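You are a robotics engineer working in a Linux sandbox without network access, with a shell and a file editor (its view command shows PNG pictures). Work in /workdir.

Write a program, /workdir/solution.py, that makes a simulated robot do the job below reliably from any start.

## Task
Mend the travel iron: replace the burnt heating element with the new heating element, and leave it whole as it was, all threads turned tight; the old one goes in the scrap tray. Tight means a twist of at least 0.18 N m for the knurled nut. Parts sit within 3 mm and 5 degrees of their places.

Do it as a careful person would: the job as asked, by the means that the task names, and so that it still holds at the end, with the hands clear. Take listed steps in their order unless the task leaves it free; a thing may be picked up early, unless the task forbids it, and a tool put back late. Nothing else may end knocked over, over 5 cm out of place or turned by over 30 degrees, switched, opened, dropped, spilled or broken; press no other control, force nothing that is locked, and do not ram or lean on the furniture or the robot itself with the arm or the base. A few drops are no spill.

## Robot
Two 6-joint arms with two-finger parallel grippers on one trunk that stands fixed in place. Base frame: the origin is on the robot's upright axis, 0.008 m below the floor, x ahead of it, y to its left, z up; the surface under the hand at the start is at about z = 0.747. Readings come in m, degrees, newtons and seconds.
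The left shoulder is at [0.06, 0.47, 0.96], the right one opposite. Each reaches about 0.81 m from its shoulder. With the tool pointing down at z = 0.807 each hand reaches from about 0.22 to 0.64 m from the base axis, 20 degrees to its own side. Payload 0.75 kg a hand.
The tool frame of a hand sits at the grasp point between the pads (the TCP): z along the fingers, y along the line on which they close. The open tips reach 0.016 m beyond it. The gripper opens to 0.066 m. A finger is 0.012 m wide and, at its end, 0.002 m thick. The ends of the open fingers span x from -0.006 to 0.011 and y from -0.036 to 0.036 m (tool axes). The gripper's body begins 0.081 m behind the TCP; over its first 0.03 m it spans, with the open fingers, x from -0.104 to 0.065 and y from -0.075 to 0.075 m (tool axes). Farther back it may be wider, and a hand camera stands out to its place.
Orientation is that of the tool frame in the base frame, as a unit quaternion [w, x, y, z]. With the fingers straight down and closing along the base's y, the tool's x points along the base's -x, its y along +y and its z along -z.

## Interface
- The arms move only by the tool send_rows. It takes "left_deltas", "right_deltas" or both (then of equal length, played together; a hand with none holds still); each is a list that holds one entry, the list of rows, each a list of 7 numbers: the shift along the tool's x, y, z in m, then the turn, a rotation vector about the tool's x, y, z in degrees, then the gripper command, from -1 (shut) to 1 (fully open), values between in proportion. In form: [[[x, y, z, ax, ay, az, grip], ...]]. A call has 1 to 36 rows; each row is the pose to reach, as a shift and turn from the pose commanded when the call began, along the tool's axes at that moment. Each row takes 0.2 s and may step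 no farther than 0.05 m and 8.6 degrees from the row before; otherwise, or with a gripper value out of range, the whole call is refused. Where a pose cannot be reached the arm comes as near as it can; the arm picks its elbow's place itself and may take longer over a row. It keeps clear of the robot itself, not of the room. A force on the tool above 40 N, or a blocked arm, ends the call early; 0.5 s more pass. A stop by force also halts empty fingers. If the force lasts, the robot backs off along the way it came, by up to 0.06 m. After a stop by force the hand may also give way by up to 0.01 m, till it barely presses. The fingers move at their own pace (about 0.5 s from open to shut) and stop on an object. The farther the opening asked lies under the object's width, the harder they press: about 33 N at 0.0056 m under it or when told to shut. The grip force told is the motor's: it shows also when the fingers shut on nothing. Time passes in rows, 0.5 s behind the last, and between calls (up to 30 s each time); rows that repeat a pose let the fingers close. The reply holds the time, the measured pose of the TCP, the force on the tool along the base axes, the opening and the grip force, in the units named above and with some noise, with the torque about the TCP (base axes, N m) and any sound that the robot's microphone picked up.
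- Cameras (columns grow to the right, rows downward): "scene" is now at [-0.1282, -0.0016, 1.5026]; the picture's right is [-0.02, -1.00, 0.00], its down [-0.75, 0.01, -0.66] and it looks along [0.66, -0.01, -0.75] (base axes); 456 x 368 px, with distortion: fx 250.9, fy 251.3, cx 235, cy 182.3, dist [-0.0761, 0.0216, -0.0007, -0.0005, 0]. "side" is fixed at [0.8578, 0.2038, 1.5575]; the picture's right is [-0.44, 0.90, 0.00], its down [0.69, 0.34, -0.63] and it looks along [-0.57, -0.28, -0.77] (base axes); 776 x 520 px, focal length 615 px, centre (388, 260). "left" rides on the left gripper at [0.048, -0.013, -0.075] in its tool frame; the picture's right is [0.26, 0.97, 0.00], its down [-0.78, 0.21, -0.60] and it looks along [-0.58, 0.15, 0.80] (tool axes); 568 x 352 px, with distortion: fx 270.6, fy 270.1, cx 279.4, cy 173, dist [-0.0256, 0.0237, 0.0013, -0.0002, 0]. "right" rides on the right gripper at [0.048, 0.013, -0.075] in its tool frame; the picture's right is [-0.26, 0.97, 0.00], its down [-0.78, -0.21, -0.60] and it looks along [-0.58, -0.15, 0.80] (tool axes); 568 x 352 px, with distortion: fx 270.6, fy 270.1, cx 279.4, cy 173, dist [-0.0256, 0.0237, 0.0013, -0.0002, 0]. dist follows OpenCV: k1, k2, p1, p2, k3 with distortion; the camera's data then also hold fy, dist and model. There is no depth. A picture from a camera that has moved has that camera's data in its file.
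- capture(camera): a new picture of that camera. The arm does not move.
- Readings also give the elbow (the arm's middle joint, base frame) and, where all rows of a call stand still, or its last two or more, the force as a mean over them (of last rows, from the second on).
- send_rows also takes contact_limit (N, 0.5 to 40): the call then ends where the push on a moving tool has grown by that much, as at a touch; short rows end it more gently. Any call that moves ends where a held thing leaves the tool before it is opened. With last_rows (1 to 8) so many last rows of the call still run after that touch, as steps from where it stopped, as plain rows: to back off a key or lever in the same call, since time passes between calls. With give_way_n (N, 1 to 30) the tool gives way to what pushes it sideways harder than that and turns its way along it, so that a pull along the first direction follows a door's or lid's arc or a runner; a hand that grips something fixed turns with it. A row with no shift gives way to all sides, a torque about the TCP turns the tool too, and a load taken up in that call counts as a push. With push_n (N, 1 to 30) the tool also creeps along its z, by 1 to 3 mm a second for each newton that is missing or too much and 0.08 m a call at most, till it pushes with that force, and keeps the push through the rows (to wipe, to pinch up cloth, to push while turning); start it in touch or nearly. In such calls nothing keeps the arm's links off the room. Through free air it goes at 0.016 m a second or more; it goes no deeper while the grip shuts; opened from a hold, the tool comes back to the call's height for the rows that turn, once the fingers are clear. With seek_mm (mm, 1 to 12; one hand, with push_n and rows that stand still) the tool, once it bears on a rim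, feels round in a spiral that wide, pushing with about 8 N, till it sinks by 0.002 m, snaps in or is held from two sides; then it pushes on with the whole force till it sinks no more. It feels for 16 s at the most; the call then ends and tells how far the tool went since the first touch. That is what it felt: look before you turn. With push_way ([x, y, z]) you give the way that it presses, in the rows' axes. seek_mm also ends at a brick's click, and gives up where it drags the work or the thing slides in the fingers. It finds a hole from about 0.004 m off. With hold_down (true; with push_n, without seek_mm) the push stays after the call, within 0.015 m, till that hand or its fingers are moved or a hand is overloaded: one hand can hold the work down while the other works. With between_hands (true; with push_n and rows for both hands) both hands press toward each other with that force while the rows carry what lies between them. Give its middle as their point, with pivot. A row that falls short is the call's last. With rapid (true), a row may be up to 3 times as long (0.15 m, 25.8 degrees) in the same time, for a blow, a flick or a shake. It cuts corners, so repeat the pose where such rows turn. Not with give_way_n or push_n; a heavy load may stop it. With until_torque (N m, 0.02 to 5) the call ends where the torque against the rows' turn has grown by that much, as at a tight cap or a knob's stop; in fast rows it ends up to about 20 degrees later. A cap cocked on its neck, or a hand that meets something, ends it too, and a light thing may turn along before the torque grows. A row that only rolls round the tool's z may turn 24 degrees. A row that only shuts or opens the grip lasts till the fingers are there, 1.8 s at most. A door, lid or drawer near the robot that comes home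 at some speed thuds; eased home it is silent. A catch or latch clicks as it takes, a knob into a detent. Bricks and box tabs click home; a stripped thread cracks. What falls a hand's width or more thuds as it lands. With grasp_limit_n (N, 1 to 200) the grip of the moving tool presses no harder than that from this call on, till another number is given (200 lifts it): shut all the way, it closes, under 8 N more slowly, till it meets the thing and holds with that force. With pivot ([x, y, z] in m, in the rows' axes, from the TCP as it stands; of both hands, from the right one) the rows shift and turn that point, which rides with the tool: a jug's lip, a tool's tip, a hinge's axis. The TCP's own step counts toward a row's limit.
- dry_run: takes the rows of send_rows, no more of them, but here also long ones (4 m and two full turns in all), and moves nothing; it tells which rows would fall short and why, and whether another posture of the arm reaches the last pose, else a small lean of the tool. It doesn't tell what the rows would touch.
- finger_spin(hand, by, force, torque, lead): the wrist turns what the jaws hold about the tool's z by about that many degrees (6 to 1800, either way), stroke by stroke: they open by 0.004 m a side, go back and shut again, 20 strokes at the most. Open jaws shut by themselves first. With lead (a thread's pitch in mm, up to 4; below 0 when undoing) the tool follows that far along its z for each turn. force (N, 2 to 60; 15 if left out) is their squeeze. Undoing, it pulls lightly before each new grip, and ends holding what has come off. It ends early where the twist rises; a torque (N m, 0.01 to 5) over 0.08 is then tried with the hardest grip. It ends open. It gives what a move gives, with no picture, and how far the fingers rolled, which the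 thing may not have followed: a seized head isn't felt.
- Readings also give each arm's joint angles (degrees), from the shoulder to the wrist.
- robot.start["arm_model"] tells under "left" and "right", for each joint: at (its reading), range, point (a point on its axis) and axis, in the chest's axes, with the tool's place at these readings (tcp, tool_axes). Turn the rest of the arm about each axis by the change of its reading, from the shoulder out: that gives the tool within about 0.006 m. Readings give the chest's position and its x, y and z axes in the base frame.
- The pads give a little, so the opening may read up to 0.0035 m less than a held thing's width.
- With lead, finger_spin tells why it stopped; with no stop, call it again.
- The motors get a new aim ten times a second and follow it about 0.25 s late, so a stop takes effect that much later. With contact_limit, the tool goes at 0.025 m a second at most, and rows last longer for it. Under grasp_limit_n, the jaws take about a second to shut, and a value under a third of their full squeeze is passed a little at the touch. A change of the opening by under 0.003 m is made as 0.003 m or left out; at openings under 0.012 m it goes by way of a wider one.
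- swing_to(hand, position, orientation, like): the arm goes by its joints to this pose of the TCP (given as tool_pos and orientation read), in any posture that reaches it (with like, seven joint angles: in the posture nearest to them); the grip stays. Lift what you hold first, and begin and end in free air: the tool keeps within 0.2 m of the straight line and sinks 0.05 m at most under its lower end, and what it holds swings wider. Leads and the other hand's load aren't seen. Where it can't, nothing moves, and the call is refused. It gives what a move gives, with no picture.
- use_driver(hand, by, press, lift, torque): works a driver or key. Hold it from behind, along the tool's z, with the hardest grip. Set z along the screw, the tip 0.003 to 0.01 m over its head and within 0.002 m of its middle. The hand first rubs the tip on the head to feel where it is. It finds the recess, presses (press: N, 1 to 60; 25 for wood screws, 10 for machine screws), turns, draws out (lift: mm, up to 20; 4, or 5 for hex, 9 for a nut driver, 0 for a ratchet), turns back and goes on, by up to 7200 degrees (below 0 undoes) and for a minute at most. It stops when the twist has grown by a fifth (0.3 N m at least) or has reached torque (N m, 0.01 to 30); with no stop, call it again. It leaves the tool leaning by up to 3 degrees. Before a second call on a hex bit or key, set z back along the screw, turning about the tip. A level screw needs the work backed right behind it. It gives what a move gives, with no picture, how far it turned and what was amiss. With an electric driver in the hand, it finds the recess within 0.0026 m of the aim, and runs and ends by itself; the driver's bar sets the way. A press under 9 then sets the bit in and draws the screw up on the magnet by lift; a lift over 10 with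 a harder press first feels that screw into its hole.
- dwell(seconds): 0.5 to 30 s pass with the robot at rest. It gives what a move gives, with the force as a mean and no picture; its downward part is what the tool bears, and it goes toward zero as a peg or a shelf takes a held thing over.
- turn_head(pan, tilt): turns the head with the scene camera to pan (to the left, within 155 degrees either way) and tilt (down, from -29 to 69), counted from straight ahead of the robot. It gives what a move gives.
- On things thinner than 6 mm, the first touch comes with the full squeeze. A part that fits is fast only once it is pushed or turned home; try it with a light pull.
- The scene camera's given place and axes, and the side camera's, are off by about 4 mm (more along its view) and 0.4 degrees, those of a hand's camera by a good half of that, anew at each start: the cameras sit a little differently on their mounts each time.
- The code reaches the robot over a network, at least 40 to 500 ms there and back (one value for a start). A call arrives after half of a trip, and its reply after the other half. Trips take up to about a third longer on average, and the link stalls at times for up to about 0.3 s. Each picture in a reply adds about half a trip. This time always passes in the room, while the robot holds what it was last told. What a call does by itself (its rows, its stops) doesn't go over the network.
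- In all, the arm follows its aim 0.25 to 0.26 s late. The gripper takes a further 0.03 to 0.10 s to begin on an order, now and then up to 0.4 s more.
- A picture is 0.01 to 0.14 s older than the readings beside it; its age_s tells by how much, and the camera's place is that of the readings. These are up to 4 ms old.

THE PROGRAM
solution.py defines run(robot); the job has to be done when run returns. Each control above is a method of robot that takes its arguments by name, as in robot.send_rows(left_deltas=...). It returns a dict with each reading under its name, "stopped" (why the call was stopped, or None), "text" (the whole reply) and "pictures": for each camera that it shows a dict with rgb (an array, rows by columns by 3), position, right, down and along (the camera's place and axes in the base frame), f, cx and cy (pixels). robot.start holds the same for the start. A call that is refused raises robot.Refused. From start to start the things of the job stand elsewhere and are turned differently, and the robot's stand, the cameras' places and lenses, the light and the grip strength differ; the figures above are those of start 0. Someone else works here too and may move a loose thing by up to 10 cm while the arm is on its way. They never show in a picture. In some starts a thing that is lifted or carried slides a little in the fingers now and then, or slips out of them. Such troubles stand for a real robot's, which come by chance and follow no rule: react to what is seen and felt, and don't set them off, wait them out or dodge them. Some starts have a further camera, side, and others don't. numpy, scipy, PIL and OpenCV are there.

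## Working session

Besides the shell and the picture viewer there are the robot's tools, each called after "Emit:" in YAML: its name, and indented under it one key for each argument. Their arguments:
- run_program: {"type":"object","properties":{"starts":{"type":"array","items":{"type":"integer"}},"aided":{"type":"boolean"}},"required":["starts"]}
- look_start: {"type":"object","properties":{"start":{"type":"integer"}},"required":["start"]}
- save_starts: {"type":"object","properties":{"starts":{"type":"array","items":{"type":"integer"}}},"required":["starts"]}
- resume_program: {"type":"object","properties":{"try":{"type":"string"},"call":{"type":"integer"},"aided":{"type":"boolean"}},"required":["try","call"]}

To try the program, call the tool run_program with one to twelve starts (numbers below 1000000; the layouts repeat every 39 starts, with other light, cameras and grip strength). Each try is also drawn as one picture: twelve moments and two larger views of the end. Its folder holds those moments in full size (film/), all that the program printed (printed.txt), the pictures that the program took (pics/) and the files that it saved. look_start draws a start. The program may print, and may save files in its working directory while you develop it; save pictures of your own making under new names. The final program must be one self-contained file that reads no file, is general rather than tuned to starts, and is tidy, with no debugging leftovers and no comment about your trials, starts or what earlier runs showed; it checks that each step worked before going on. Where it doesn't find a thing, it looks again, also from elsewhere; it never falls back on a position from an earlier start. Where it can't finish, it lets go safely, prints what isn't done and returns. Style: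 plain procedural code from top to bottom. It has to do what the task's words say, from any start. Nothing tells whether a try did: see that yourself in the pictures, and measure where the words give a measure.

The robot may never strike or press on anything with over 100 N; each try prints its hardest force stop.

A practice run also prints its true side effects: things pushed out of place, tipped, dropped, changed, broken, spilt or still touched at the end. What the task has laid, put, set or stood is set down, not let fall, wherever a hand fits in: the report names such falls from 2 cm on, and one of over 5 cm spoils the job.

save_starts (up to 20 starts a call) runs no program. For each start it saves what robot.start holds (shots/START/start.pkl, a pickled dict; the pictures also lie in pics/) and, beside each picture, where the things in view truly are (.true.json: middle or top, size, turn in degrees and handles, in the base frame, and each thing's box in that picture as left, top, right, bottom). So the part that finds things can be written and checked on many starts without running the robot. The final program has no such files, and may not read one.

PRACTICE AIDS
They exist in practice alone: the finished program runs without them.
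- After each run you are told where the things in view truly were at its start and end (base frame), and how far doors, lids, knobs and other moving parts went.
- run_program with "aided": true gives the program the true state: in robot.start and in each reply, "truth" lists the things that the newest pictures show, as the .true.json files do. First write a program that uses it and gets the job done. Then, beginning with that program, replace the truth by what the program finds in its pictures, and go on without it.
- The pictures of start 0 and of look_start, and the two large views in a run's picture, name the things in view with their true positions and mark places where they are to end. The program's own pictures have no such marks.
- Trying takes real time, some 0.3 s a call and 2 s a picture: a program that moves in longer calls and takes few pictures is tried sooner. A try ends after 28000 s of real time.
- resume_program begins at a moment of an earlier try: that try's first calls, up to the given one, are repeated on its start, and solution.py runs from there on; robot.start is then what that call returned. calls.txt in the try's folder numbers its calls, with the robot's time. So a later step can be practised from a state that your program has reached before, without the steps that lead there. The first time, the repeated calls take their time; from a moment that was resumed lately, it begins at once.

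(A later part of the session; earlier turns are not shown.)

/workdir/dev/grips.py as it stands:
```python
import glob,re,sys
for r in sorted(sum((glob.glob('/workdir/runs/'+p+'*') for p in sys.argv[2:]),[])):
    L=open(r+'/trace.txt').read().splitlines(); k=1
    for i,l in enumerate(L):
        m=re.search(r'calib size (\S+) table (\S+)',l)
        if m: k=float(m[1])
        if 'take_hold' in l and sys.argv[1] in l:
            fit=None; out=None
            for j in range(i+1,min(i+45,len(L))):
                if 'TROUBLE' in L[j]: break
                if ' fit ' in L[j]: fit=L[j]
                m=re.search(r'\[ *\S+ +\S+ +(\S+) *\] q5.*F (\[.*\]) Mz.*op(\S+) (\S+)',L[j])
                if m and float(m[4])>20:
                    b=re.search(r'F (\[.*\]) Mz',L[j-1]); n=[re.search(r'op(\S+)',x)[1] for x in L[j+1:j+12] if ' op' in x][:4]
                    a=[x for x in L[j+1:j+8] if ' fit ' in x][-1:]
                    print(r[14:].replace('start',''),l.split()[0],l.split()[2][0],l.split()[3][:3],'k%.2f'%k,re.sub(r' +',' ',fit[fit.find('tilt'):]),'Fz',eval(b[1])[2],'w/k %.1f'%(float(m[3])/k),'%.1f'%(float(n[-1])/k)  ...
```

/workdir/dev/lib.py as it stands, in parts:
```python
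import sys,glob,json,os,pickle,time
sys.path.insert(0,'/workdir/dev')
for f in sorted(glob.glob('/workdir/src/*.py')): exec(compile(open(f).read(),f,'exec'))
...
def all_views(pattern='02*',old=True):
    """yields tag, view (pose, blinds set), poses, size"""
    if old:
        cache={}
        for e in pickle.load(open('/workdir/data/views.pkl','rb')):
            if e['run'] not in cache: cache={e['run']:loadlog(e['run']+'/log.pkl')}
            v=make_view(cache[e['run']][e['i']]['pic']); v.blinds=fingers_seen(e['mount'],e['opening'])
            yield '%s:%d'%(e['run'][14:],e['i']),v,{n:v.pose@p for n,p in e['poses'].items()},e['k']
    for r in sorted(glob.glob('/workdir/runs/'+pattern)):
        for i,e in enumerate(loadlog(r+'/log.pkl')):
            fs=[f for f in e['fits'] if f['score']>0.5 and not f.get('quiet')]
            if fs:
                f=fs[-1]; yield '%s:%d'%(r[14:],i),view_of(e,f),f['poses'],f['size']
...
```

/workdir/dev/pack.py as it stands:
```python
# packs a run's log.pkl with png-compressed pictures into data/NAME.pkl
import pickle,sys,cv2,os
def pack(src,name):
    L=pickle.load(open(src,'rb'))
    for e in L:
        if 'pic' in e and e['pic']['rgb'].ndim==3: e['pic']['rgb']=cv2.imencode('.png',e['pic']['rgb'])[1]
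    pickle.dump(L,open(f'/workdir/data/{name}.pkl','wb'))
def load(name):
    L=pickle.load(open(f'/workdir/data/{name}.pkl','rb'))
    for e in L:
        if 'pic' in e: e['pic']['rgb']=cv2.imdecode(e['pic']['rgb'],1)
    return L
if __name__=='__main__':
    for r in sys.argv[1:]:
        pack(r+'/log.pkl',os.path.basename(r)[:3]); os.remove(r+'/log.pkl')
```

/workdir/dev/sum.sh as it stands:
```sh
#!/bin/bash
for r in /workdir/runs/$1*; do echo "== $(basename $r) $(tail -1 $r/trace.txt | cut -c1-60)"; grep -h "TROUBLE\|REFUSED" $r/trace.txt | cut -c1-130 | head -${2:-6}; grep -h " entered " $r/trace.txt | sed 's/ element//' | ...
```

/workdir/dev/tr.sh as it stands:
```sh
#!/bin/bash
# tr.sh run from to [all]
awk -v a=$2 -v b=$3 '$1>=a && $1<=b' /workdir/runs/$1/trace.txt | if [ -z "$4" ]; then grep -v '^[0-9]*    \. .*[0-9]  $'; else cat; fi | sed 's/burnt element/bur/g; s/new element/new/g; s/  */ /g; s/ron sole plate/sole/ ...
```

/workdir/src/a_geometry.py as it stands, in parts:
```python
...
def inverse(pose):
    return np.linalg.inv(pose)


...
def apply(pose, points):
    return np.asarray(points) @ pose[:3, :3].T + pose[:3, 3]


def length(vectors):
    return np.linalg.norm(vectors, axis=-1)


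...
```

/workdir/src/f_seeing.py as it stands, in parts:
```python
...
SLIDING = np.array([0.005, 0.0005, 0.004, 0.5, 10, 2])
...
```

Emit:
run_program:
  starts: [7,11,12,13,14,15,16,18]
  aided: true

```text
start 7: the program ran to its end; ended at 983 s after 482 calls; force stops 0; side effects: none; picture: runs/030_start7/film.png
truly, at the start (base frame, m): travel iron sole plate middle [0.33, 0.107, 0.761], turned -113.0 degrees; new heating element middle [0.329, -0.096, 0.755], turned 56.0 degrees; travel iron hood middle [0.33, 0.107, 0.761], turned -113.0 degrees; knurled nut middle [0.337, 0.122, 0.78], turned 157.0 degrees; travel iron handle middle [0.335, 0.118, 0.804], turned -113.0 degrees; scrap top [0.305, 0.431, 0.74], turned -106.0 degrees; spares tray middle [0.355, -0.118, 0.741], turned -85.0 degrees; scrap tray middle [0.305, 0.431, 0.74], turned -106.0 degrees
truly, at the end (base frame, m): travel iron sole plate middle [0.325, 0.126, 0.761], turned -123.0 degrees; new heating element middle [0.328, 0.13, 0.752], turned -123.0 degrees; travel iron hood middle [0.325, 0.126, 0.761], turned -123.0 degrees; knurled nut middle [0.334, 0.14, 0.78], turned 91.0 degrees; travel iron handle middle [0.332, 0.136, 0.804], turned -123.0 degrees; burnt heating element middle [0.309, 0.429, 0.746], turned 74.0 degrees; scrap top [0.305, 0.431, 0.74], turned -106.0 degrees; scrap tray middle [0.305, 0.431, 0.74], turned -106.0 degrees; small orange t-shirt middle [0.428, 0.761, 0.769], its own corners (two of the hem, then the upper outer ends) [[0.348, 0.733, 0.74], [0.412, 0.762, 0.74], [0.488, 0.665, 0.739], [0.359, 0.825, 0.739]], the middle of its top edge [0.507, 0.746, 0.743], 19% lying open; ironing tub middle [0.512, 0.762,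 0.775], turned -81.0 degrees; small orange t-shirt middle [0.599, 0.774, 0.769], its own corners (two of the hem, then the upper outer ends) [[0.572, 0.761, 0.74], [0.599, 0.756, 0.739], [0.676, 0.7, 0.739], [0.571, 0.871, 0.74]], the middle of its top edge [0.637, 0.809, 0.74], 20% lying open
The nut is tight: 0.31 N m at the wrist.
The iron is mended.

start 11: the program ran to its end; ended at 738 s after 362 calls; force stops 7, the hardest at 40 N; side effects: none; picture: runs/030_start11/film.png
truly, at the start (base frame, m): travel iron sole plate middle [0.329, 0.021, 0.758], turned -71.0 degrees; new heating element middle [0.441, -0.238, 0.747], turned 50.0 degrees; travel iron hood middle [0.329, 0.021, 0.758], turned -71.0 degrees; knurled nut middle [0.324, 0.037, 0.777], turned 80.0 degrees; travel iron handle middle [0.325, 0.033, 0.802], turned -71.0 degrees; scrap top [0.416, 0.298, 0.737], turned -117.0 degrees; scrap tray middle [0.416, 0.298, 0.737], turned -117.0 degrees; spares tray middle [0.365, -0.298, 0.737], turned -89.0 degrees
truly, at the end (base frame, m): travel iron sole plate middle [0.355, -0.14, 0.764], turned 16.0 degrees; new heating element middle [0.337, -0.102, 0.747], turned -59.0 degrees; travel iron hood middle [0.46, 0.14, 0.747], turned 180.0 degrees; knurled nut middle [0.325, 0.183, 0.737], turned -171.0 degrees; travel iron handle middle [0.294, 0.284, 0.761], turned -120.0 degrees; burnt heating element middle [0.413, 0.301, 0.743], turned 63.0 degrees; scrap top [0.416, 0.298, 0.737], turned -117.0 degrees; spares tray middle [0.365, -0.298, 0.737], turned -89.0 degrees; small orange t-shirt middle [0.617, 0.563, 0.765], its own corners (two of the hem, then the upper outer ends) [[0.534, 0.555, 0.737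], [0.603, 0.567, 0.736], [0.653, 0.455, 0.735], [0.567, 0.641, 0.735]], the middle of its top edge [0.691, 0.53, 0.739], 20% lying open; scrap tray middle [0.416, 0.298, 0.737], turned -117.0 degrees
While pulling the handle off: stopped in row 3 (right hand): the force on the tool passed its limit at 40 N (the readings are from after the stop); the commanded pose is now the measured one
While fitting the new element: stopped in row 12 (right hand): the held thing left the tool; the commanded pose is now the measured one
While fitting the new element: stopped in row 6 (right hand): the force on the tool passed its limit at 40 N (the readings are from after the stop); the commanded pose is now the measured one
While fitting the new element: stopped in row 5 (right hand): the force on the tool passed its limit at 40 N (the readings are from after the stop); the commanded pose is now the measured one
While fitting the new element: stopped in row 6 (right hand): the force on the tool passed its limit at 40 N (the readings are from after the stop); the commanded pose is now the measured one
While fitting the new element: stopped in row 5 (right hand): the force on the tool passed its limit at 40 N (the readings are from after the stop); the commanded pose is now the measured one
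While fitting the new element: stopped in row 5 (right hand): the force on the tool passed its limit at 40 N (the readings are from after the stop); the commanded pose is now the measured one
While fitting the new element: stopped in row 6 (right hand): the force on the tool passed its limit at 40 N (the readings are from after the stop); the commanded pose is now the measured one
Not done: fitting the new element; fitting the hood; starting the nut on its thread; turning the nut tight; pressing the handle home

start 12: the program ran to its end; ended at 791 s after 334 calls; force stops 1, the hardest at 40 N; side effects: ti burnt was dropped, not set down; picture: runs/030_start12/film.png
truly, at the start (base frame, m): travel iron sole plate middle [0.427, 0.105, 0.767], turned -69.0 degrees; new heating element middle [0.407, -0.312, 0.76], turned -153.0 degrees; travel iron hood middle [0.427, 0.105, 0.768], turned -69.0 degrees; knurled nut middle [0.421, 0.12, 0.787], turned -168.0 degrees; travel iron handle middle [0.422, 0.116, 0.812], turned -69.0 degrees; scrap top [0.485, 0.328, 0.745], turned -105.0 degrees; scrap tray middle [0.485, 0.328, 0.746], turned -105.0 degrees; spares tray middle [0.446, -0.227, 0.747], turned -83.0 degrees
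truly, at the end (base frame, m): travel iron sole plate middle [0.416, 0.118, 0.767], turned -66.0 degrees; new heating element middle [0.407, -0.312, 0.76], turned -153.0 degrees; travel iron hood middle [0.437, 0.453, 0.762], turned -160.0 degrees; knurled nut middle [0.328, 0.372, 0.746], turned 116.0 degrees; travel iron handle middle [0.37, 0.29, 0.771], turned -120.0 degrees; burnt heating element middle [0.421, 0.199, 0.752], turned -32.0 degrees; scrap top [0.485, 0.328, 0.745], turned -105.0 degrees; scrap tray middle [0.485, 0.328, 0.746], turned -105.0 degrees
While undoing the nut: stopped in row 15 (left hand): the held thing left the tool; the commanded pose is now the measured one
While undoing the nut: the fingers missed the nut
While putting the burnt element in the scrap tray: stopped in row 11 (left hand): the held thing left the tool; the commanded pose is now the measured one
While putting the burnt element in the scrap tray: the burnt element is not where it was
While putting the burnt element in the scrap tray: the burnt element is not where it was
While putting the burnt element in the scrap tray: the burnt element is not where it was
While putting the burnt element in the scrap tray: the burnt element is not where it was
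While putting the burnt element in the scrap tray: the burnt element is not where it was
While putting the burnt element in the scrap tray: the burnt element is not where it was
Not done: putting the burnt element in the scrap tray; fitting the new element; fitting the hood; starting the nut on its thread; turning the nut tight; pressing the handle home

start 13: the program ran to its end; ended at 1282 s after 582 calls; force stops 0; side effects: none; picture: runs/030_start13/film.png
truly, at the start (base frame, m): travel iron sole plate middle [0.376, 0.154, 0.775], turned -84.0 degrees; new heating element middle [0.388, -0.181, 0.765], turned 86.0 degrees; travel iron hood middle [0.376, 0.154, 0.775], turned -84.0 degrees; knurled nut middle [0.374, 0.172, 0.796], turned -84.0 degrees; travel iron handle middle [0.375, 0.167, 0.824], turned -84.0 degrees; scrap top [0.316, 0.384, 0.75], turned -55.0 degrees; spares tray middle [0.348, -0.15, 0.751], turned -80.0 degrees; scrap tray middle [0.316, 0.384, 0.751], turned -55.0 degrees
truly, at the end (base frame, m): travel iron sole plate middle [0.367, 0.176, 0.775], turned -82.0 degrees; new heating element middle [0.366, 0.18, 0.764], turned -83.0 degrees; travel iron hood middle [0.367, 0.175, 0.775], turned -83.0 degrees; knurled nut middle [0.365, 0.194, 0.796], turned -66.0 degrees; travel iron handle middle [0.365, 0.189, 0.824], turned -82.0 degrees; burnt heating element middle [0.324, 0.384, 0.757], turned -55.0 degrees; scrap top [0.315, 0.387, 0.75], turned -55.0 degrees; small orange t-shirt middle [0.443, 0.713, 0.78], its own corners (two of the hem, then the upper outer ends) [[0.362, 0.691, 0.751], [0.428, 0.715, 0.75], [0.497, 0.612, 0.749], [0.38, 0.781, 0.749]], the middle of its top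 edge [0.521, 0.692, 0.753], 20% lying open; scrap tray middle [0.315, 0.387, 0.751], turned -55.0 degrees; ironing tub middle [0.528, 0.708, 0.783], turned -85.0 degrees; small orange t-shirt middle [0.616, 0.713, 0.78], its own corners (two of the hem, then the upper outer ends) [[0.587, 0.702, 0.75], [0.614, 0.695, 0.749], [0.687, 0.634, 0.749], [0.594, 0.812, 0.75]], the middle of its top edge [0.656, 0.746, 0.75], 21% lying open
While turning the nut tight: the fingers missed the nut
The nut is tight: 0.45 N m at the wrist.
The iron is mended.

start 14: the program ran to its end; ended at 1056 s after 501 calls; force stops 0; side effects: none; picture: runs/030_start14/film.png
truly, at the start (base frame, m): travel iron sole plate middle [0.379, 0.026, 0.775], turned -140.0 degrees; new heating element middle [0.347, -0.232, 0.766], turned 116.0 degrees; travel iron hood middle [0.379, 0.026, 0.775], turned -140.0 degrees; knurled nut middle [0.392, 0.037, 0.795], turned -24.0 degrees; travel iron handle middle [0.388, 0.034, 0.819], turned -140.0 degrees; scrap top [0.442, 0.268, 0.753], turned -84.0 degrees; scrap tray middle [0.442, 0.268, 0.754], turned -84.0 degrees; spares tray middle [0.355, -0.296, 0.753], turned -117.0 degrees
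truly, at the end (base frame, m): travel iron sole plate middle [0.335, 0.09, 0.775], turned -143.0 degrees; new heating element middle [0.338, 0.093, 0.765], turned -143.0 degrees; travel iron hood middle [0.334, 0.09, 0.775], turned -143.0 degrees; knurled nut middle [0.348, 0.1, 0.794], turned -44.0 degrees; travel iron handle middle [0.344, 0.098, 0.819], turned -143.0 degrees; burnt heating element middle [0.44, 0.266, 0.76], turned -84.0 degrees; scrap top [0.442, 0.268, 0.753], turned -84.0 degrees; spares tray middle [0.355, -0.296, 0.753], turned -117.0 degrees; scrap tray middle [0.442, 0.268, 0.754], turned -84.0 degrees
While undoing the nut: the sole is not where it was
While turning the nut tight: stopped in row 2 (left hand): the held thing left the tool; the commanded pose is now the measured one
The nut is tight: 0.32 N m at the wrist.
The iron is mended.

start 15: the program ran to its end; ended at 1014 s after 504 calls; force stops 0; side effects: none; picture: runs/030_start15/film.png
truly, at the start (base frame, m): travel iron sole plate middle [0.345, -0.022, 0.761], turned -136.0 degrees; new heating element middle [0.302, -0.25, 0.752], turned 80.0 degrees; travel iron hood middle [0.345, -0.022, 0.762], turned -136.0 degrees; knurled nut middle [0.357, -0.01, 0.782], turned 48.0 degrees; travel iron handle middle [0.354, -0.013, 0.808], turned -136.0 degrees; scrap top [0.562, 0.244, 0.738], turned -92.0 degrees; spares tray middle [0.347, -0.3, 0.739], turned -113.0 degrees; scrap tray middle [0.562, 0.244, 0.739], turned -92.0 degrees
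truly, at the end (base frame, m): travel iron sole plate middle [0.342, -0.018, 0.761], turned -136.0 degrees; new heating element middle [0.347, -0.015, 0.751], turned -136.0 degrees; travel iron hood middle [0.343, -0.017, 0.762], turned -136.0 degrees; knurled nut middle [0.458, 0.189, 0.739], turned -118.0 degrees; travel iron handle middle [0.448, -0.202, 0.765], turned 139.0 degrees; burnt heating element middle [0.557, 0.24, 0.745], turned -92.0 degrees; scrap top [0.562, 0.244, 0.738], turned -92.0 degrees; spares tray middle [0.347, -0.3, 0.739], turned -113.0 degrees
While fitting the new element: the new element doesn't reach its seat
While starting the nut on its thread: the fingers missed the nut
While starting the nut on its thread: the fingers missed the nut
While starting the nut on its thread: the fingers missed the nut
While starting the nut on its thread: the fingers missed the nut
While starting the nut on its thread: the fingers missed the nut
While starting the nut on its thread: the fingers missed the nut
While starting the nut on its thread: stopped in row 13 (right hand): the held thing left the tool; the commanded pose is now the measured one
Not done: starting the nut on its thread; turning the nut tight; pressing the handle home

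start 16: the program ran to its end; ended at 1157 s after 559 calls; force stops 0; side effects: ti burnt was dropped, not set down; picture: runs/030_start16/film.png
truly, at the start (base frame, m): travel iron sole plate middle [0.384, 0.155, 0.771], turned -97.0 degrees; new heating element middle [0.333, -0.074, 0.762], turned 96.0 degrees; travel iron hood middle [0.384, 0.155, 0.772], turned -97.0 degrees; knurled nut middle [0.386, 0.172, 0.791], turned 75.0 degrees; travel iron handle middle [0.386, 0.167, 0.817], turned -97.0 degrees; scrap top [0.24, 0.377, 0.748], turned -113.0 degrees; spares tray middle [0.277, -0.123, 0.749], turned -89.0 degrees; scrap tray middle [0.24, 0.377, 0.749], turned -113.0 degrees; small orange t-shirt middle [0.47, 0.736, 0.778], its own corners (two of the hem, then the upper outer ends) [[0.388, 0.717, 0.749], [0.455, 0.738, 0.748], [0.52, 0.634, 0.747], [0.409, 0.807, 0.747]], the middle of its top edge [0.548, 0.713, 0.751], 20% lying open; ironing tub middle [0.555, 0.728, 0.781], turned -87.0 degrees
truly, at the end (base frame, m): travel iron sole plate middle [0.395, 0.178, 0.771], turned -106.0 degrees; new heating element middle [0.395, 0.182, 0.761], turned -106.0 degrees; travel iron hood middle [0.394, 0.178, 0.771], turned -106.0 degrees; knurled nut middle [0.4, 0.195, 0.791], turned 23.0 degrees; travel iron handle middle [0.398, 0.19, 0.817], turned -106.0 degrees; burnt heating element middle [0.27, 0.382, 0.755], turned 68.0 degrees; scrap top [0.241, 0.377, 0.748], turned -113.0 degrees; small orange t-shirt middle [0.47, 0.736, 0.778], its own corners (two of the hem, then the upper outer ends) [[0.388, 0.717, 0.749], [0.455, 0.738, 0.748], [0.52, 0.634, 0.747], [0.409, 0.807, 0.747]], the middle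 of its top edge [0.548, 0.713, 0.751], 20% lying open; scrap tray middle [0.241, 0.377, 0.749], turned -113.0 degrees; ironing tub middle [0.555, 0.728, 0.781], turned -87.0 degrees; small orange t-shirt middle [0.643, 0.731, 0.778], its own corners (two of the hem, then the upper outer ends) [[0.614, 0.72, 0.748], [0.641, 0.713, 0.748], [0.712, 0.649, 0.747], [0.625, 0.83, 0.748]], the middle of its top edge [0.685, 0.762, 0.749], 20% lying open
While measuring the arms against the iron: row 4 steps farther than a row can; nothing moved
While putting the burnt element in the scrap tray: the left arm can't get to [0.2 0.2 0.9]
While putting the burnt element in the scrap tray: stopped in row 5 (left hand): the held thing left the tool; the commanded pose is now the measured one
While putting the burnt element in the scrap tray: stopped in row 16 (left hand): the held thing left the tool; the commanded pose is now the measured one
While turning the nut tight: the sole is not where it was
The nut is tight: 0.30 N m at the wrist.
The iron is mended.

start 18: the program ran to its end; ended at 1171 s after 567 calls; force stops 0; side effects: none; picture: runs/030_start18/film.png
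truly, at the start (base frame, m): travel iron sole plate middle [0.464, -0.083, 0.761], turned -56.0 degrees; new heating element middle [0.378, -0.352, 0.753], turned 27.0 degrees; travel iron hood middle [0.464, -0.083, 0.762], turned -56.0 degrees; knurled nut middle [0.455, -0.069, 0.781], turned -56.0 degrees; travel iron handle middle [0.457, -0.073, 0.806], turned -56.0 degrees; scrap top [0.424, 0.195, 0.74], turned -71.0 degrees; spares tray middle [0.328, -0.365, 0.74], turned -100.0 degrees; scrap tray middle [0.424, 0.195, 0.74], turned -71.0 degrees
truly, at the end (base frame, m): travel iron sole plate middle [0.432, -0.107, 0.761], turned -66.0 degrees; new heating element middle [0.43, -0.103, 0.752], turned -66.0 degrees; travel iron hood middle [0.432, -0.106, 0.762], turned -66.0 degrees; knurled nut middle [0.425, -0.092, 0.781], turned 144.0 degrees; travel iron handle middle [0.427, -0.096, 0.806], turned -66.0 degrees; burnt heating element middle [0.427, 0.192, 0.746], turned -71.0 degrees; scrap top [0.427, 0.195, 0.74], turned -71.0 degrees; spares tray middle [0.328, -0.366, 0.74], turned -100.0 degrees
While fitting the hood: the hood is not where it was
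While turning the nut tight: the sole is not where it was
The nut is tight: 0.42 N m at the wrist.
The iron is mended.
```

```bash
cd /workdir; python3 dev/grips.py element 030; dev/sum.sh 030 5 | cut -c1-100
```

```text
030_11 264 l bur k0.95 tilt0.2 ERR [ 2.1 -0.5 1.4] 0 t0 Fz 5.4 w/k 56.9 56.9 [-0. -0.5 -0.3 0.2 0.1 -0.1]
030_11 287 r new k0.95 tilt11.5 ERR [ 0.7 -1.7 2.5] 0 t12 Fz 3.2 w/k 56.9 56.9 [ 0.6 1.4 -0.4 0.2 -0. 0.4]
030_11 311 r new k0.95 tilt0.1 ERR [ 0.4 -1.3 2.1] 1 t0 Fz 2.7 w/k 50.7 50.7 [-2.3 -2.8 -8.3 -6.8 7.7 0. ]
030_12 271 l bur k0.96 tilt0.2 ERR [-11.3 5.9 2.7] 0 t0 Fz 3.0 w/k 56.3 0.0 [-0.2 -0.1 -0.8 0.1 -0.2 -0.1]
030_13 241 l bur k1.06 tilt0.3 ERR [4.4 1.1 2.2] 1 t0 Fz 4.1 w/k 56.4 56.4 [-0.2 -0.2 -0.2 0.2 -0.2 0.2]
030_13 267 r new k1.06 tilt1.4 ERR [6.6 1.3 1.8] 1 t1 Fz 3.7 w/k 56.7 55.6 [-0.5 -5.2 -2.6 0.9 0.2 -0.2]
030_13 298 l new k1.06 tilt0.1 ERR [4.2 1.9 2. ] 0 t0 Fz 2.7 w/k 55.3 55.3 [-0. 0. -0.1 -0. -0. -0. ]
030_14 220 l bur k0.94 tilt0.2 ERR [2.8 1.1 4.8] 0 t0 Fz 3.0 w/k 57.5 57.5 [-1. -0.7 -0.7 -0. -0.3 0.5]
030_14 249 r new k0.94 tilt1.1 ERR [3.3 6. 4.9] 1 t1 Fz 4.8 w/k 53.3 53.0 [ 3.1 -5.5 -3. 19.7 9.5 -0.9]
030_15 216 l bur k1.00 tilt0.4 ERR [3.4 4.2 6.3] 1 t0 Fz 4.0 w/k 57.4 57.4 [-0.3 0.1 -0.1 0. -0.4 0.2]
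030_15 245 r new k1.00 tilt3.6 ERR [ 0.1 -0.8 -5.2] 2 t0 Fz 8.3 w/k 56.3 56.3 [ 1.1 4.4 8.9 3.8 -0.1 -1.9]
030_15 288 r new k1.00 tilt0.5 ERR [6. 1.5 7.7] 1 t0 Fz 2.9 w/k 49.7 49.7 [-1.4 0.6 -0.9 -0.4 -0.7 -0.3]
030_16 214 l bur k0.98 tilt0.1 ERR [-6.3 1.3 1.4] 1 t0 Fz 2.8 w/k 50.0 49.8 [-0.4 0.3 -2.1 -1. -0.7 0.3]
030_16 245 l bur k0.98 tilt0.0 ERR [-7.5 -3.2 3.8] 2 t0 Fz 3.4 w/k 50.0 20.5 [-0.2 -0.4 -0.6 0.9 0.4 0.4]
030_16 272 l bur k0.98 tilt0.0 ERR [-7.9 -2.6 3.9] 1 t0 Fz 5.0 w/k 50.7 49.4 [ 0. -0.4 -0.5 1.1 0.3 0.6]
030_16 309 l new k0.98 tilt0.7 ERR [-4.3 2.7 -0.8] 2 t0 Fz 1.6 w/k 54.1 54.1 [-0.1 0. -0.1 0. 0. -0. ]
030_18 218 r bur k0.97 tilt0.1 ERR [3.1 2.6 3.2] 1 t0 Fz 4.3 w/k 54.6 54.6 [-0.3 0.3 0.9 -0.2 -0.4 0.1]
030_18 242 l bur k0.97 tilt0.1 ERR [2.3 0.5 2.9] 1 t0 Fz 3.7 w/k 56.7 56.7 [-0.2 -0.4 -1.3 0.1 -0.2 -0. ]
030_18 275 r new k0.97 tilt1.4 ERR [4.5 2.1 2.3] 1 t1 Fz 2.8 w/k 56.3 56.3 [-0. 0. -0. 0.1 -0.1 0.1]
030_7 213 l bur k0.94 tilt0.1 ERR [-1.3 1.8 0.6] 1 t0 Fz 3.3 w/k 56.3 56.3 [ 0.1 0.8 0.1 -0.6 -0.2 0.3]
030_7 243 l new k0.94 tilt2.1 ERR [-2.1 -1.3 1.3] 1 t1 Fz 2.1 w/k 49.9 49.6 [ -8.4 -12.7 -6. 5.8 -0.9 5.4]
== 030_start11 362 END wall 895 cpu 69 pics 56
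87 TROUBLE stopped in row 3 (right hand): the force on the tool passed its limit at 40 N (the readin
337 TROUBLE stopped in row 12 (right hand): the held thing left the tool; the commanded pose is now 
new0 
== 030_start12 334 END wall 821 cpu 96 pics 62
173 TROUBLE stopped in row 15 (left hand): the held thing left the tool; the commanded pose is now t
194 TROUBLE the fingers missed the nut
292 TROUBLE stopped in row 11 (left hand): the held thing left the tool; the commanded pose is now t

== 030_start13 582 END wall 1343 cpu 88 pics 83
450 TROUBLE the fingers missed the nut
new0 hood0 nut0 handle0 
== 030_start14 501 END wall 1104 cpu 79 pics 78
110 TROUBLE the sole is not where it was
411 TROUBLE stopped in row 2 (left hand): the held thing left the tool; the commanded pose is now th
new0 hood0 nut0 handle0 
== 030_start15 504 END wall 1016 cpu 104 pics 88
275 TROUBLE the new element doesn't reach its seat
361 TROUBLE the fingers missed the nut
399 TROUBLE the fingers missed the nut
416 TROUBLE the fingers missed the nut
435 TROUBLE the fingers missed the nut
new0 new0 hood0 
== 030_start16 558 END wall 1254 cpu 102 pics 89
17 REFUSED send_rows row 4 steps farther than a row can; nothing moved
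231 TROUBLE the left arm can't get to [0.2 0.2 0.9]
258 TROUBLE stopped in row 5 (left hand): the held thing left the tool; the commanded pose is now th
289 TROUBLE stopped in row 16 (left hand): the held thing left the tool; the commanded pose is now t
437 TROUBLE the sole is not where it was
new0 hood0 nut0 handle0 
== 030_start18 567 END wall 1225 cpu 92 pics 86
319 TROUBLE the hood is not where it was
485 TROUBLE the sole is not where it was
new0 hood0 nut0 handle0 
== 030_start7 482 END wall 1099 cpu 82 pics 73
new0 hood0 nut0 handle0 
```

```bash
cd /workdir; cat > dev/t_hold.py <<'E'
import sys; sys.path.insert(0,'/workdir/dev')
from lib import *
rows=[]
for r in sorted(sum((glob.glob('/workdir/runs/'+p+'*') for p in sys.argv[2:]),[])):
    prev=None
    for i,e in enumerate(pickle.load(open(r+'/log.pkl','rb'))):
        fs=[f for f in e['fits'] if sys.argv[1] in list(f['poses'])[0] and (f['spread']==SLIDING).all()]
        if not fs: prev=None; continue
        f=fs[0]; k=f['size']; P=list(f['poses'].values())[0]; F={s:inverse(P)@f['camera']@T for s,T in f['blinds'] if s in(1,-1)}
        a,b=[apply(F[s],[0.0045,0,0.016])/k*1e3 for s in(1,-1)]; w=length(a-b)
        if prev is None or abs(prev-w)>1: rows.append((w,'%s:%d'%(r[14:].replace('start',''),i),'dir %+.1f'%F[1][0,0],'x %.0f %.0f'%(a[0],b[0]),'z %.1f %.1f'%(a[2],b[2]),'y %.1f'%(a[1]+b[1]),'%.2f'%f['score'],'' if prev is None else 'from %.1f'%prev))
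        prev=w
for r in sorted(rows): print('%.1f'%r[0],*r[1:])
E
python3 dev/t_hold.py element 028 029 030
```

```text
11.3 030_11:54 dir -0.9 x 5 6 z 16.0 16.3 y -1.2 0.16 from 50.7
45.6 029_7:49 dir -0.9 x 27 27 z 19.3 19.3 y 0.0 0.70 
49.5 029_8:44 dir +1.0 x 16 17 z 15.4 16.0 y -0.6 0.73 
49.6 030_7:44 dir -0.9 x 27 23 z 19.1 22.0 y -2.8 0.46 
49.7 030_15:52 dir +1.0 x 18 18 z 13.4 13.6 y 0.8 0.70 
50.0 030_16:39 dir -0.8 x 8 8 z 18.8 19.4 y 0.9 0.62 
50.0 030_16:44 dir -0.8 x 10 10 z 17.6 18.0 y 1.0 0.54 
50.1 029_4:44 dir +0.9 x 24 20 z 13.3 13.4 y -0.2 0.30 
50.1 029_4:42 dir +0.9 x 18 16 z 12.2 12.3 y -3.0 0.27 
50.1 028_10:39 dir +1.0 x 16 16 z 15.7 15.7 y -0.5 0.60 
50.1 028_10:41 dir +1.0 x 16 16 z 15.6 15.7 y -0.6 0.53 
50.2 028_9:47 dir +1.0 x 14 14 z 16.2 16.2 y 0.2 0.66 
50.2 029_5:53 dir +1.0 x 16 16 z 13.4 13.2 y 0.8 0.73 
50.4 029_1:42 dir -1.0 x 4 8 z 19.7 19.6 y 1.2 0.51 
50.7 030_11:51 dir -1.0 x 12 12 z 19.9 19.5 y 1.3 0.53 
50.7 030_16:49 dir -0.8 x 8 8 z 17.1 17.8 y 0.9 0.54 
50.8 028_6:39 dir -1.0 x 17 12 z 17.8 17.6 y -1.3 0.48 
50.8 028_6:41 dir -1.0 x 10 5 z 19.6 19.7 y -1.3 0.44 
51.0 029_8:40 dir -1.0 x 4 9 z 19.8 19.3 y 0.7 0.52 
51.1 029_2:46 dir -1.0 x 12 10 z 14.8 15.4 y -1.3 0.60 
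51.7 029_2:40 dir -1.0 x 9 9 z 14.6 14.7 y 0.5 0.56 
51.7 029_2:42 dir -1.0 x 2 2 z 16.2 16.4 y 0.1 0.45 
52.8 029_5:42 dir -1.0 x 8 8 z 15.5 15.6 y 1.2 0.55 
52.8 029_5:44 dir -1.0 x 15 15 z 13.3 13.3 y 1.9 0.50 
53.0 030_14:47 dir +0.9 x 21 21 z 9.9 10.0 y 0.9 0.64 
53.6 029_11:46 dir -1.0 x 13 11 z 13.6 13.8 y 0.6 0.65 
53.7 029_1:47 dir +0.9 x 19 17 z 11.7 12.2 y 1.1 0.61 
54.0 029_3:44 dir +1.0 x 18 18 z 13.1 12.9 y 0.3 0.68 
54.1 030_16:56 dir +1.0 x 18 19 z 9.4 9.4 y -1.0 0.70 
54.4 028_1:47 dir +1.0 x 17 16 z 13.2 13.1 y 0.3 0.69 
54.6 030_18:38 dir +1.0 x 17 17 z 10.4 10.5 y 0.1 0.62 
54.8 029_1:51 dir +1.0 x 15 14 z 8.3 8.6 y 0.5 0.64 
55.3 028_6:45 dir -1.0 x 15 16 z 13.3 13.3 y -0.2 0.62 
55.3 030_13:50 dir +1.0 x 15 15 z 11.2 11.2 y -0.4 0.65 
55.4 029_4:48 dir -1.0 x 10 9 z 9.4 8.9 y -0.3 0.65 
55.6 030_13:45 dir -1.0 x 13 13 z 13.1 13.2 y -0.4 0.63 
55.8 029_4:53 dir -1.0 x 8 9 z 13.1 13.4 y -0.2 0.69 
56.0 029_7:54 dir -1.0 x 9 9 z 11.6 12.3 y 0.3 0.60 
56.0 029_3:49 dir -1.0 x 7 8 z 13.3 13.1 y 0.3 0.58 
56.1 029_4:38 dir -1.0 x 7 7 z 11.4 11.4 y -0.1 0.53 
56.2 029_5:48 dir +1.0 x 13 12 z 9.6 9.0 y 1.0 0.69 
56.2 029_7:37 dir -1.0 x 7 7 z 11.1 11.6 y 0.3 0.56 
56.2 029_7:39 dir -1.0 x 1 -0 z 12.5 13.0 y -0.1 0.44 
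56.2 028_1:41 dir -1.0 x 7 6 z 12.3 12.4 y 0.2 0.59 
56.2 028_1:43 dir -1.0 x -0 -1 z 13.4 13.7 y -0.2 0.49 
56.2 028_1:52 dir -1.0 x 8 8 z 11.4 11.4 y 0.4 0.63 
56.3 030_7:39 dir -1.0 x 1 1 z 12.8 12.8 y 0.0 0.44 
56.3 030_7:37 dir -1.0 x 8 8 z 11.1 11.2 y 0.5 0.55 
56.3 029_2:51 dir -1.0 x 11 8 z 13.4 13.5 y -0.3 0.62 
56.3 030_12:48 dir -1.0 x 8 8 z 12.0 12.3 y 0.4 0.57 
56.3 029_3:38 dir -1.0 x 7 7 z 13.6 13.4 y 0.1 0.49 
56.3 029_3:40 dir -1.0 x 1 1 z 15.0 14.9 y -0.3 0.48 
56.3 030_15:45 dir +1.0 x 12 11 z 3.5 3.0 y 1.0 0.63 
56.3 029_1:40 dir -1.0 x 7 7 z 13.5 13.5 y 0.3 0.59 
56.3 030_18:49 dir -1.0 x 7 7 z 11.1 11.2 y -0.1 0.63 
56.4 029_8:49 dir -1.0 x 8 8 z 12.0 12.4 y 0.4 0.67 
56.4 030_13:39 dir -1.0 x 9 9 z 12.3 12.7 y 0.4 0.54 
56.4 030_13:41 dir -1.0 x 3 3 z 13.5 13.8 y -0.1 0.50 
56.7 030_18:44 dir -1.0 x 2 1 z 12.7 13.2 y -0.1 0.46 
56.7 030_18:42 dir -1.0 x 6 6 z 11.5 12.1 y 0.3 0.50 
56.7 029_8:38 dir -1.0 x 6 6 z 13.1 12.7 y 0.4 0.57 
56.7 029_11:40 dir -1.0 x 7 7 z 12.6 12.7 y 0.3 0.51 
56.7 029_11:42 dir -1.0 x 1 1 z 13.6 13.9 y 0.1 0.39 
56.7 029_11:51 dir -1.0 x 6 6 z 12.8 12.7 y -0.6 0.68 
56.7 028_9:40 dir -1.0 x 7 7 z 13.4 13.5 y 0.5 0.59 
56.7 028_9:42 dir -1.0 x 1 2 z 14.4 14.7 y 0.3 0.50 
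56.7 029_1:56 dir -1.0 x 6 6 z 12.8 12.6 y 0.4 0.62 
56.9 030_11:46 dir -1.0 x 6 6 z 9.6 9.7 y -0.8 0.66 
56.9 030_11:40 dir -1.0 x 6 6 z 11.3 11.2 y 0.4 0.50 
56.9 030_11:42 dir -1.0 x 0 0 z 12.2 12.4 y 0.0 0.40 
57.0 028_6:50 dir -1.0 x 5 6 z 12.0 11.7 y 0.6 0.62 
57.1 028_10:46 dir -0.9 x 6 6 z 12.6 12.7 y 0.4 0.64 
57.4 030_15:38 dir -1.0 x 8 7 z 10.5 10.8 y 0.6 0.57 
57.4 030_15:40 dir -1.0 x 1 1 z 11.9 12.1 y 0.3 0.53 
57.5 030_14:42 dir -1.0 x 3 2 z 10.5 11.0 y 0.4 0.45 
57.5 030_14:40 dir -1.0 x 7 6 z 9.3 10.1 y 0.8 0.53 
```

```bash
cd /workdir; grep "calib " runs/030_start*/trace.txt | cut -c6-130; dev/tr.sh 030_start15 352 362 all | cut -c1-130; dev/tr.sh 030_start15 386 399 all | grep -v candid| cut -c1-130; dev/tr.sh 030_start13 444 450 all | cut -c1-130;  dev/tr.sh 030_start12 166 173 all | cut -c1-130; dev/tr.sh 030_start14 405 411 all | cut -c1-130
```

```text
030_start11/trace.txt:46  calib size 0.9492 table 0.7328 [ 0.8 -0.1 -0.3  0.  -1.5 -2.5] [-0.4 -0.2  0.2  0.6 -0.7 -2.2]
030_start12/trace.txt:46  calib size 0.9589 table 0.7429 [ 1.9  0.2  0.  -7.   3.3  5. ] [ 1.1 -0.1 -0.1 -0.8  0.3 -0.2]
030_start13/trace.txt:46  calib size 1.0602 table 0.7473 [ 0.1 -0.3  0.2 -0.2 -1.7  1.4] [-0.2  0.  -0.3  1.7 -1.9  2.8]
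030_start14/trace.txt:46  calib size 0.9449 table 0.7543 [-0.6 -0.  -0.3  0.5  0.9 -0.8] [ 0.5 -0.1 -0.2 -0.2 -1.4  0.6]
030_start15/trace.txt:45  calib size 0.9977 table 0.7411 [-2.5 -0.6 -0.2  4.7  2.5  0.6] [-0.1 -0.6  0.4  1.1 -1.1  2.9]
030_start16/trace.txt:49  calib size 0.9763 table 0.7458 [-0.9 -0.4  0.6  2.7  1.1 -0.8] [ 0.7 -0.1 -0.2  0.7 -0.5 -1.6]
030_start18/trace.txt:46  calib size 0.9654 table 0.7370 [-1.1 -0.2 -0.3  1.8  0.9  1. ] [ 1.7  0.2 -0.5 -2.8 -1.8  1. ]
030_start7/trace.txt:46  calib size 0.9380 table 0.7350 [-0.7 -0.1 -0.1  1.4  1.1 -3.5] [ 0.8  0.1  0.1 -1.3 -0.6  3.5]
352 . swing r t709 [335.1 -27.2 851.9] q5 10.6 F [8.6, 13.4, -3.0] Mz -0.02 op65.9 0.1 
353 fit 62 sole+new+hood 0.63 [-0.4 -0. 0.1 0. -0. -0.1] tilt0.5 ERR [0.6 4.3 6.3] 1 t0
353 take_hold right nut 
354 . r t716 [ 429. -201.2 847.1] q5 -91.8 F [9.2, 7.4, -3.6] Mz 0.04 op65.9 0.1 
355 . r t721 [ 493.1 -320.3 813.9] q5 -164.2 F [1.4, 0.9, 2.8] Mz -0.06 op65.9 0.2 
356 . swing r t722 [ 493.2 -320.2 813.1] q5 -164.2 F [1.6, 0.7, 3.4] Mz -0.08 op65.9 0.1 
357 fit 63 nut 0.64 [ 4.5 1. -5.8 0.5 0.6 0.8] tilt0.8 ERR [4.9 2.9 2.8] 82 t0
357 fit 63 nut 0.56 [ 7.2 0.5 -0.2 0. -0. -0.1] tilt0.0 ERR [7.6 2.4 8.4] 81 t0
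358 . r t724 [ 470.6 -320. 787.9] q5 -163.4 F [9.6, 3.1, -3.8] Mz 0.04 op44.0 0.1 
359 . r t725 [ 469.6 -320.5 776.4] q5 -163.0 F [0.1, 0.7, 2.8] Mz -0.07 op44.0 0.0 
359 home_in miss [-0.4 0.8 -0.7 0.3 0. -0. ] trim [0. 0. 0. 0. 0. 0.] q [ 20.6 34. 97.7 -1.4 49.8 -163. ]
360 . r t727 [ 469.6 -320. 757.8] q5 -163.0 F [0.4, 0.6, 2.8] Mz -0.04 op44.0 0.1 
361 . r t728 [ 469.7 -319.6 757.7] q5 -163.2 F [2.0, 0.4, 2.7] Mz 0.05 op0.0 24.1 
361 TROUBLE the fingers missed the nut
361 recover 
362 . r t730 [ 469.8 -319.9 757.7] q5 -163.1 F [-0.2, 0.8, 1.9] Mz -0.02 op20.0 0.2 
386 . r t774 [448.3 -79.6 814.1] q5 12.7 F [4.0, 4.1, -5.1] Mz -0.02 op44.0 0.0 
387 . r t775 [447.9 -79.6 815.1] q5 12.7 F [4.8, 6.0, -5.0] Mz -0.03 op65.9 0.0 
388 fit 69 nut 0.65 [ 0.4 0.3 -0.1 0.9 -2.6 0.4] tilt2.7 ERR [0.7 4. 5.9] 77 t0
388 fit 69 nut 0.61 [-0.7 0. -0.1 0. -0. -1.4] tilt0.0 ERR [-0.4 3.8 8.5] 75 t0
389 . r t778 [333.7 -26.1 851.7] q5 10.3 F [7.4, 12.9, -3.2] Mz -0.01 op65.9 0.1 
390 . swing r t779 [333.3 -27.2 852.3] q5 10.3 F [8.2, 12.8, -2.8] Mz 0.03 op65.9 0.1 
391 fit 70 sole+new+hood 0.64 [0.3 0.1 0. 0. 0. 0.2] tilt0.5 ERR [1. 4.3 6.3] 1 t0
391 take_hold right nut 
392 . r t786 [451.9 -71.2 818.3] q5 -111.4 F [-11.4, -11.1, 1.1] Mz 0.01 op65.9 0.1 
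393 . r t789 [476.7 -80. 811.4] q5 -138.0 F [-0.7, 0.7, 2.3] Mz -0.01 op65.9 0.1 
394 . swing r t790 [476.7 -80. 811.4] q5 -138.0 F [-3.6, -2.5, 3.2] Mz -0.02 op65.9 0.0 
395 fit 71 nut 0.67 [ 4.4 0.3 -4.5 1.3 0.8 0.3] tilt1.5 ERR [4. 4.1 4. ] 76 t0
395 fit 71 nut 0.64 [ 6.6 -0.2 -0.2 0. -0. 0.6] tilt0.0 ERR [6.2 3.6 8.4] 76 t0
396 . r t792 [453.8 -78.3 786.7] q5 -136.7 F [13.2, 12.8, -4.5] Mz 0.01 op44.0 0.0 
397 . r t793 [454.1 -78.3 775.3] q5 -136.7 F [1.6, 0.9, 2.3] Mz -0.01 op44.0 0.1 
397 home_in miss [ 0.1 -0.8 -0.5 0. 0.2 0.2] trim [0. 0. 0. 0. 0. 0.] q [ 45.2 55.1 56. -1.2 70.2 -136.6]
398 . r t795 [453.6 -78.3 757.4] q5 -136.7 F [2.6, 1.5, 2.7] Mz 0.0 op44.0 0.1 
399 . r t796 [453.6 -78.3 757. ] q5 -136.7 F [2.2, 1.9, 3.0] Mz 0.0 op0.0 24.0 
399 TROUBLE the fingers missed the nut
399 recover 
444 . l t1006 [376.6 185.2 815.1] q5 -156.0 F [-0.3, 0.7, 0.8] Mz 0.02 op45.9 0.0 
445 . l t1007 [377. 184.7 837.9] q5 -156.2 F [-0.2, -0.3, -5.5] Mz 0.01 op45.9 0.1 
446 . swing l t1008 [377.2 184.6 838.2] q5 -156.2 F [4.6, -5.1, -4.6] Mz -0.03 op45.9 0.0 
447 . l t1012 [377.7 181.9 840. ] q5 153.5 F [6.6, -6.5, -3.8] Mz -0.08 op45.9 0.1 
448 fit 69 sole+new+hood+nut 0.63 [-0.2 -0.7 0. -0. -0. -1.1] tilt0.5 ERR [ 7.3 -2.4 2.7] 1 t0
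448 fit 69 nut 0.62 [-0.4 0.4 -1.1 -0. 0. -0. ] tilt0.5 ERR [ 6.8 -2.1 3.8] -56 t0
448 on pins nut 5.023956629016113
449 . l t1015 [375.2 182.7 817.1] q5 154.0 F [0.5, -1.3, 3.2] Mz -0.01 op45.9 0.1 
449 home_in miss [ 0.1 0.8 -1.4 0.1 0. -0.4] trim [0. 0. 0. 0. 0. 0.] q [ 42.3 27.6 99.6 0.2 54. 154.1]
450 . l t1017 [374. 180.5 815.5] q5 153.9 F [2.4, -2.4, 3.1] Mz -0.04 op0.0 20.0 
450 TROUBLE the fingers missed the nut
450 recover 
166 . l t414 [418.9 120.5 812. ] q5 -160.0 F [2.9, -1.3, 3.7] Mz -0.02 op23.0 33.2 
167 . l t416 [419.1 120.4 811.7] q5 -160.1 F [4.3, -4.7, 10.2] Mz -0.11 op23.0 32.7 
168 . l t419 [419.3 121. 811.7] q5 -145.8 F [6.3, -4.8, 11.6] Mz -0.16 op23.0 32.6 
169 . l t423 [417.3 119.1 811.5] q5 149.1 F [-2.2, 1.9, 6.2] Mz -0.11 op22.7 32.5 
169 true avel iron hood [0.427, 0.113, 0.768] -67.0 0 [0.751, 0.784]
169 true knurled nut [0.42, 0.128, 0.791] -103.0 1 [0.785, 0.798]
170 . l t424 [416.1 120.7 817.9] q5 149.7 F [2.1, -2.5, -5.8] Mz -0.02 op22.7 33.3 
170 pull 4.98828740692614 6.474517257523571
170 lift left nut
171 . l t426 [416.6 120.3 836.6] q5 149.9 F [2.4, -2.1, -6.1] Mz 0.0 op22.7 33.1 
172 fit 27 nut 0.63 [ 0.2 1. -0.1 -0.1 -0. -0. ] tilt0.2 ERR [-8.5 4. 3. ] -16 t1
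172 fit 27 nut 0.68 [-0.4 1.9 -1.8 -0.4 -0.1 -0.1] tilt0.5 ERR [-9.2 4.9 1.2] -16 t1
172 park left
172 set_down left 
173 . l t432 [404.6 154.8 850.9] q5 120.1 F [3.6, -2.7, 0.0] Mz -0.07 op0.0 25.4 STOP stopped in row 15 (left hand): the held thin
173 TROUBLE stopped in row 15 (left hand): the held thing left the tool; the commanded pose is now the measured one
173 recover 
405 . l t896 [365.6 50.6 834. ] q5 155.3 F [4.8, -5.2, -3.7] Mz 0.04 op42.6 0.2 
406 fit 68 sole+new+hood+nut 0.65 [ 0.3 -0.8 0.4 -0. -0. -1.2] tilt0.1 ERR [ 2.2 -3.1 5. ] -0 t0
406 fit 68 nut 0.72 [-0.1 0.1 1. 0. -0. 0. ] tilt0.1 ERR [ 1.6 -2.9 5.9] -101 t0
406 on pins nut 0.9612883182343879
407 . l t899 [363.1 47.2 813.9] q5 155.5 F [1.3, -1.3, 2.6] Mz 0.01 op42.6 0.1 
408 . l t901 [362.3 46.6 810.5] q5 156.1 F [1.6, -2.0, 3.2] Mz 0.03 op42.6 0.1 
409 . l t903 [363. 48.3 812.4] q5 155.6 F [1.0, -1.9, 3.6] Mz 0.04 op42.6 0.0 
409 home_in miss [-0.4 -0.6 -0.5 -0.2 -0.2 0.1] trim [-0.2 1. -0.8 0.3 0.2 -0. ] q [ 54.5 42.6 72.7 -0.5 64.3 155.6]
410 . l t904 [362.8 47.5 812.2] q5 155.8 F [1.2, -3.9, 4.3] Mz 0.07 op23.5 32.1 
411 . l t906 [362.2 46.3 811. ] q5 155.6 F [0.3, -0.1, 1.1] Mz 0.03 op0.0 19.7 STOP stopped in row 2 (left hand): the held thing l
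411 TROUBLE stopped in row 2 (left hand): the held thing left the tool; the commanded pose is now the measured one
411 recover 
```

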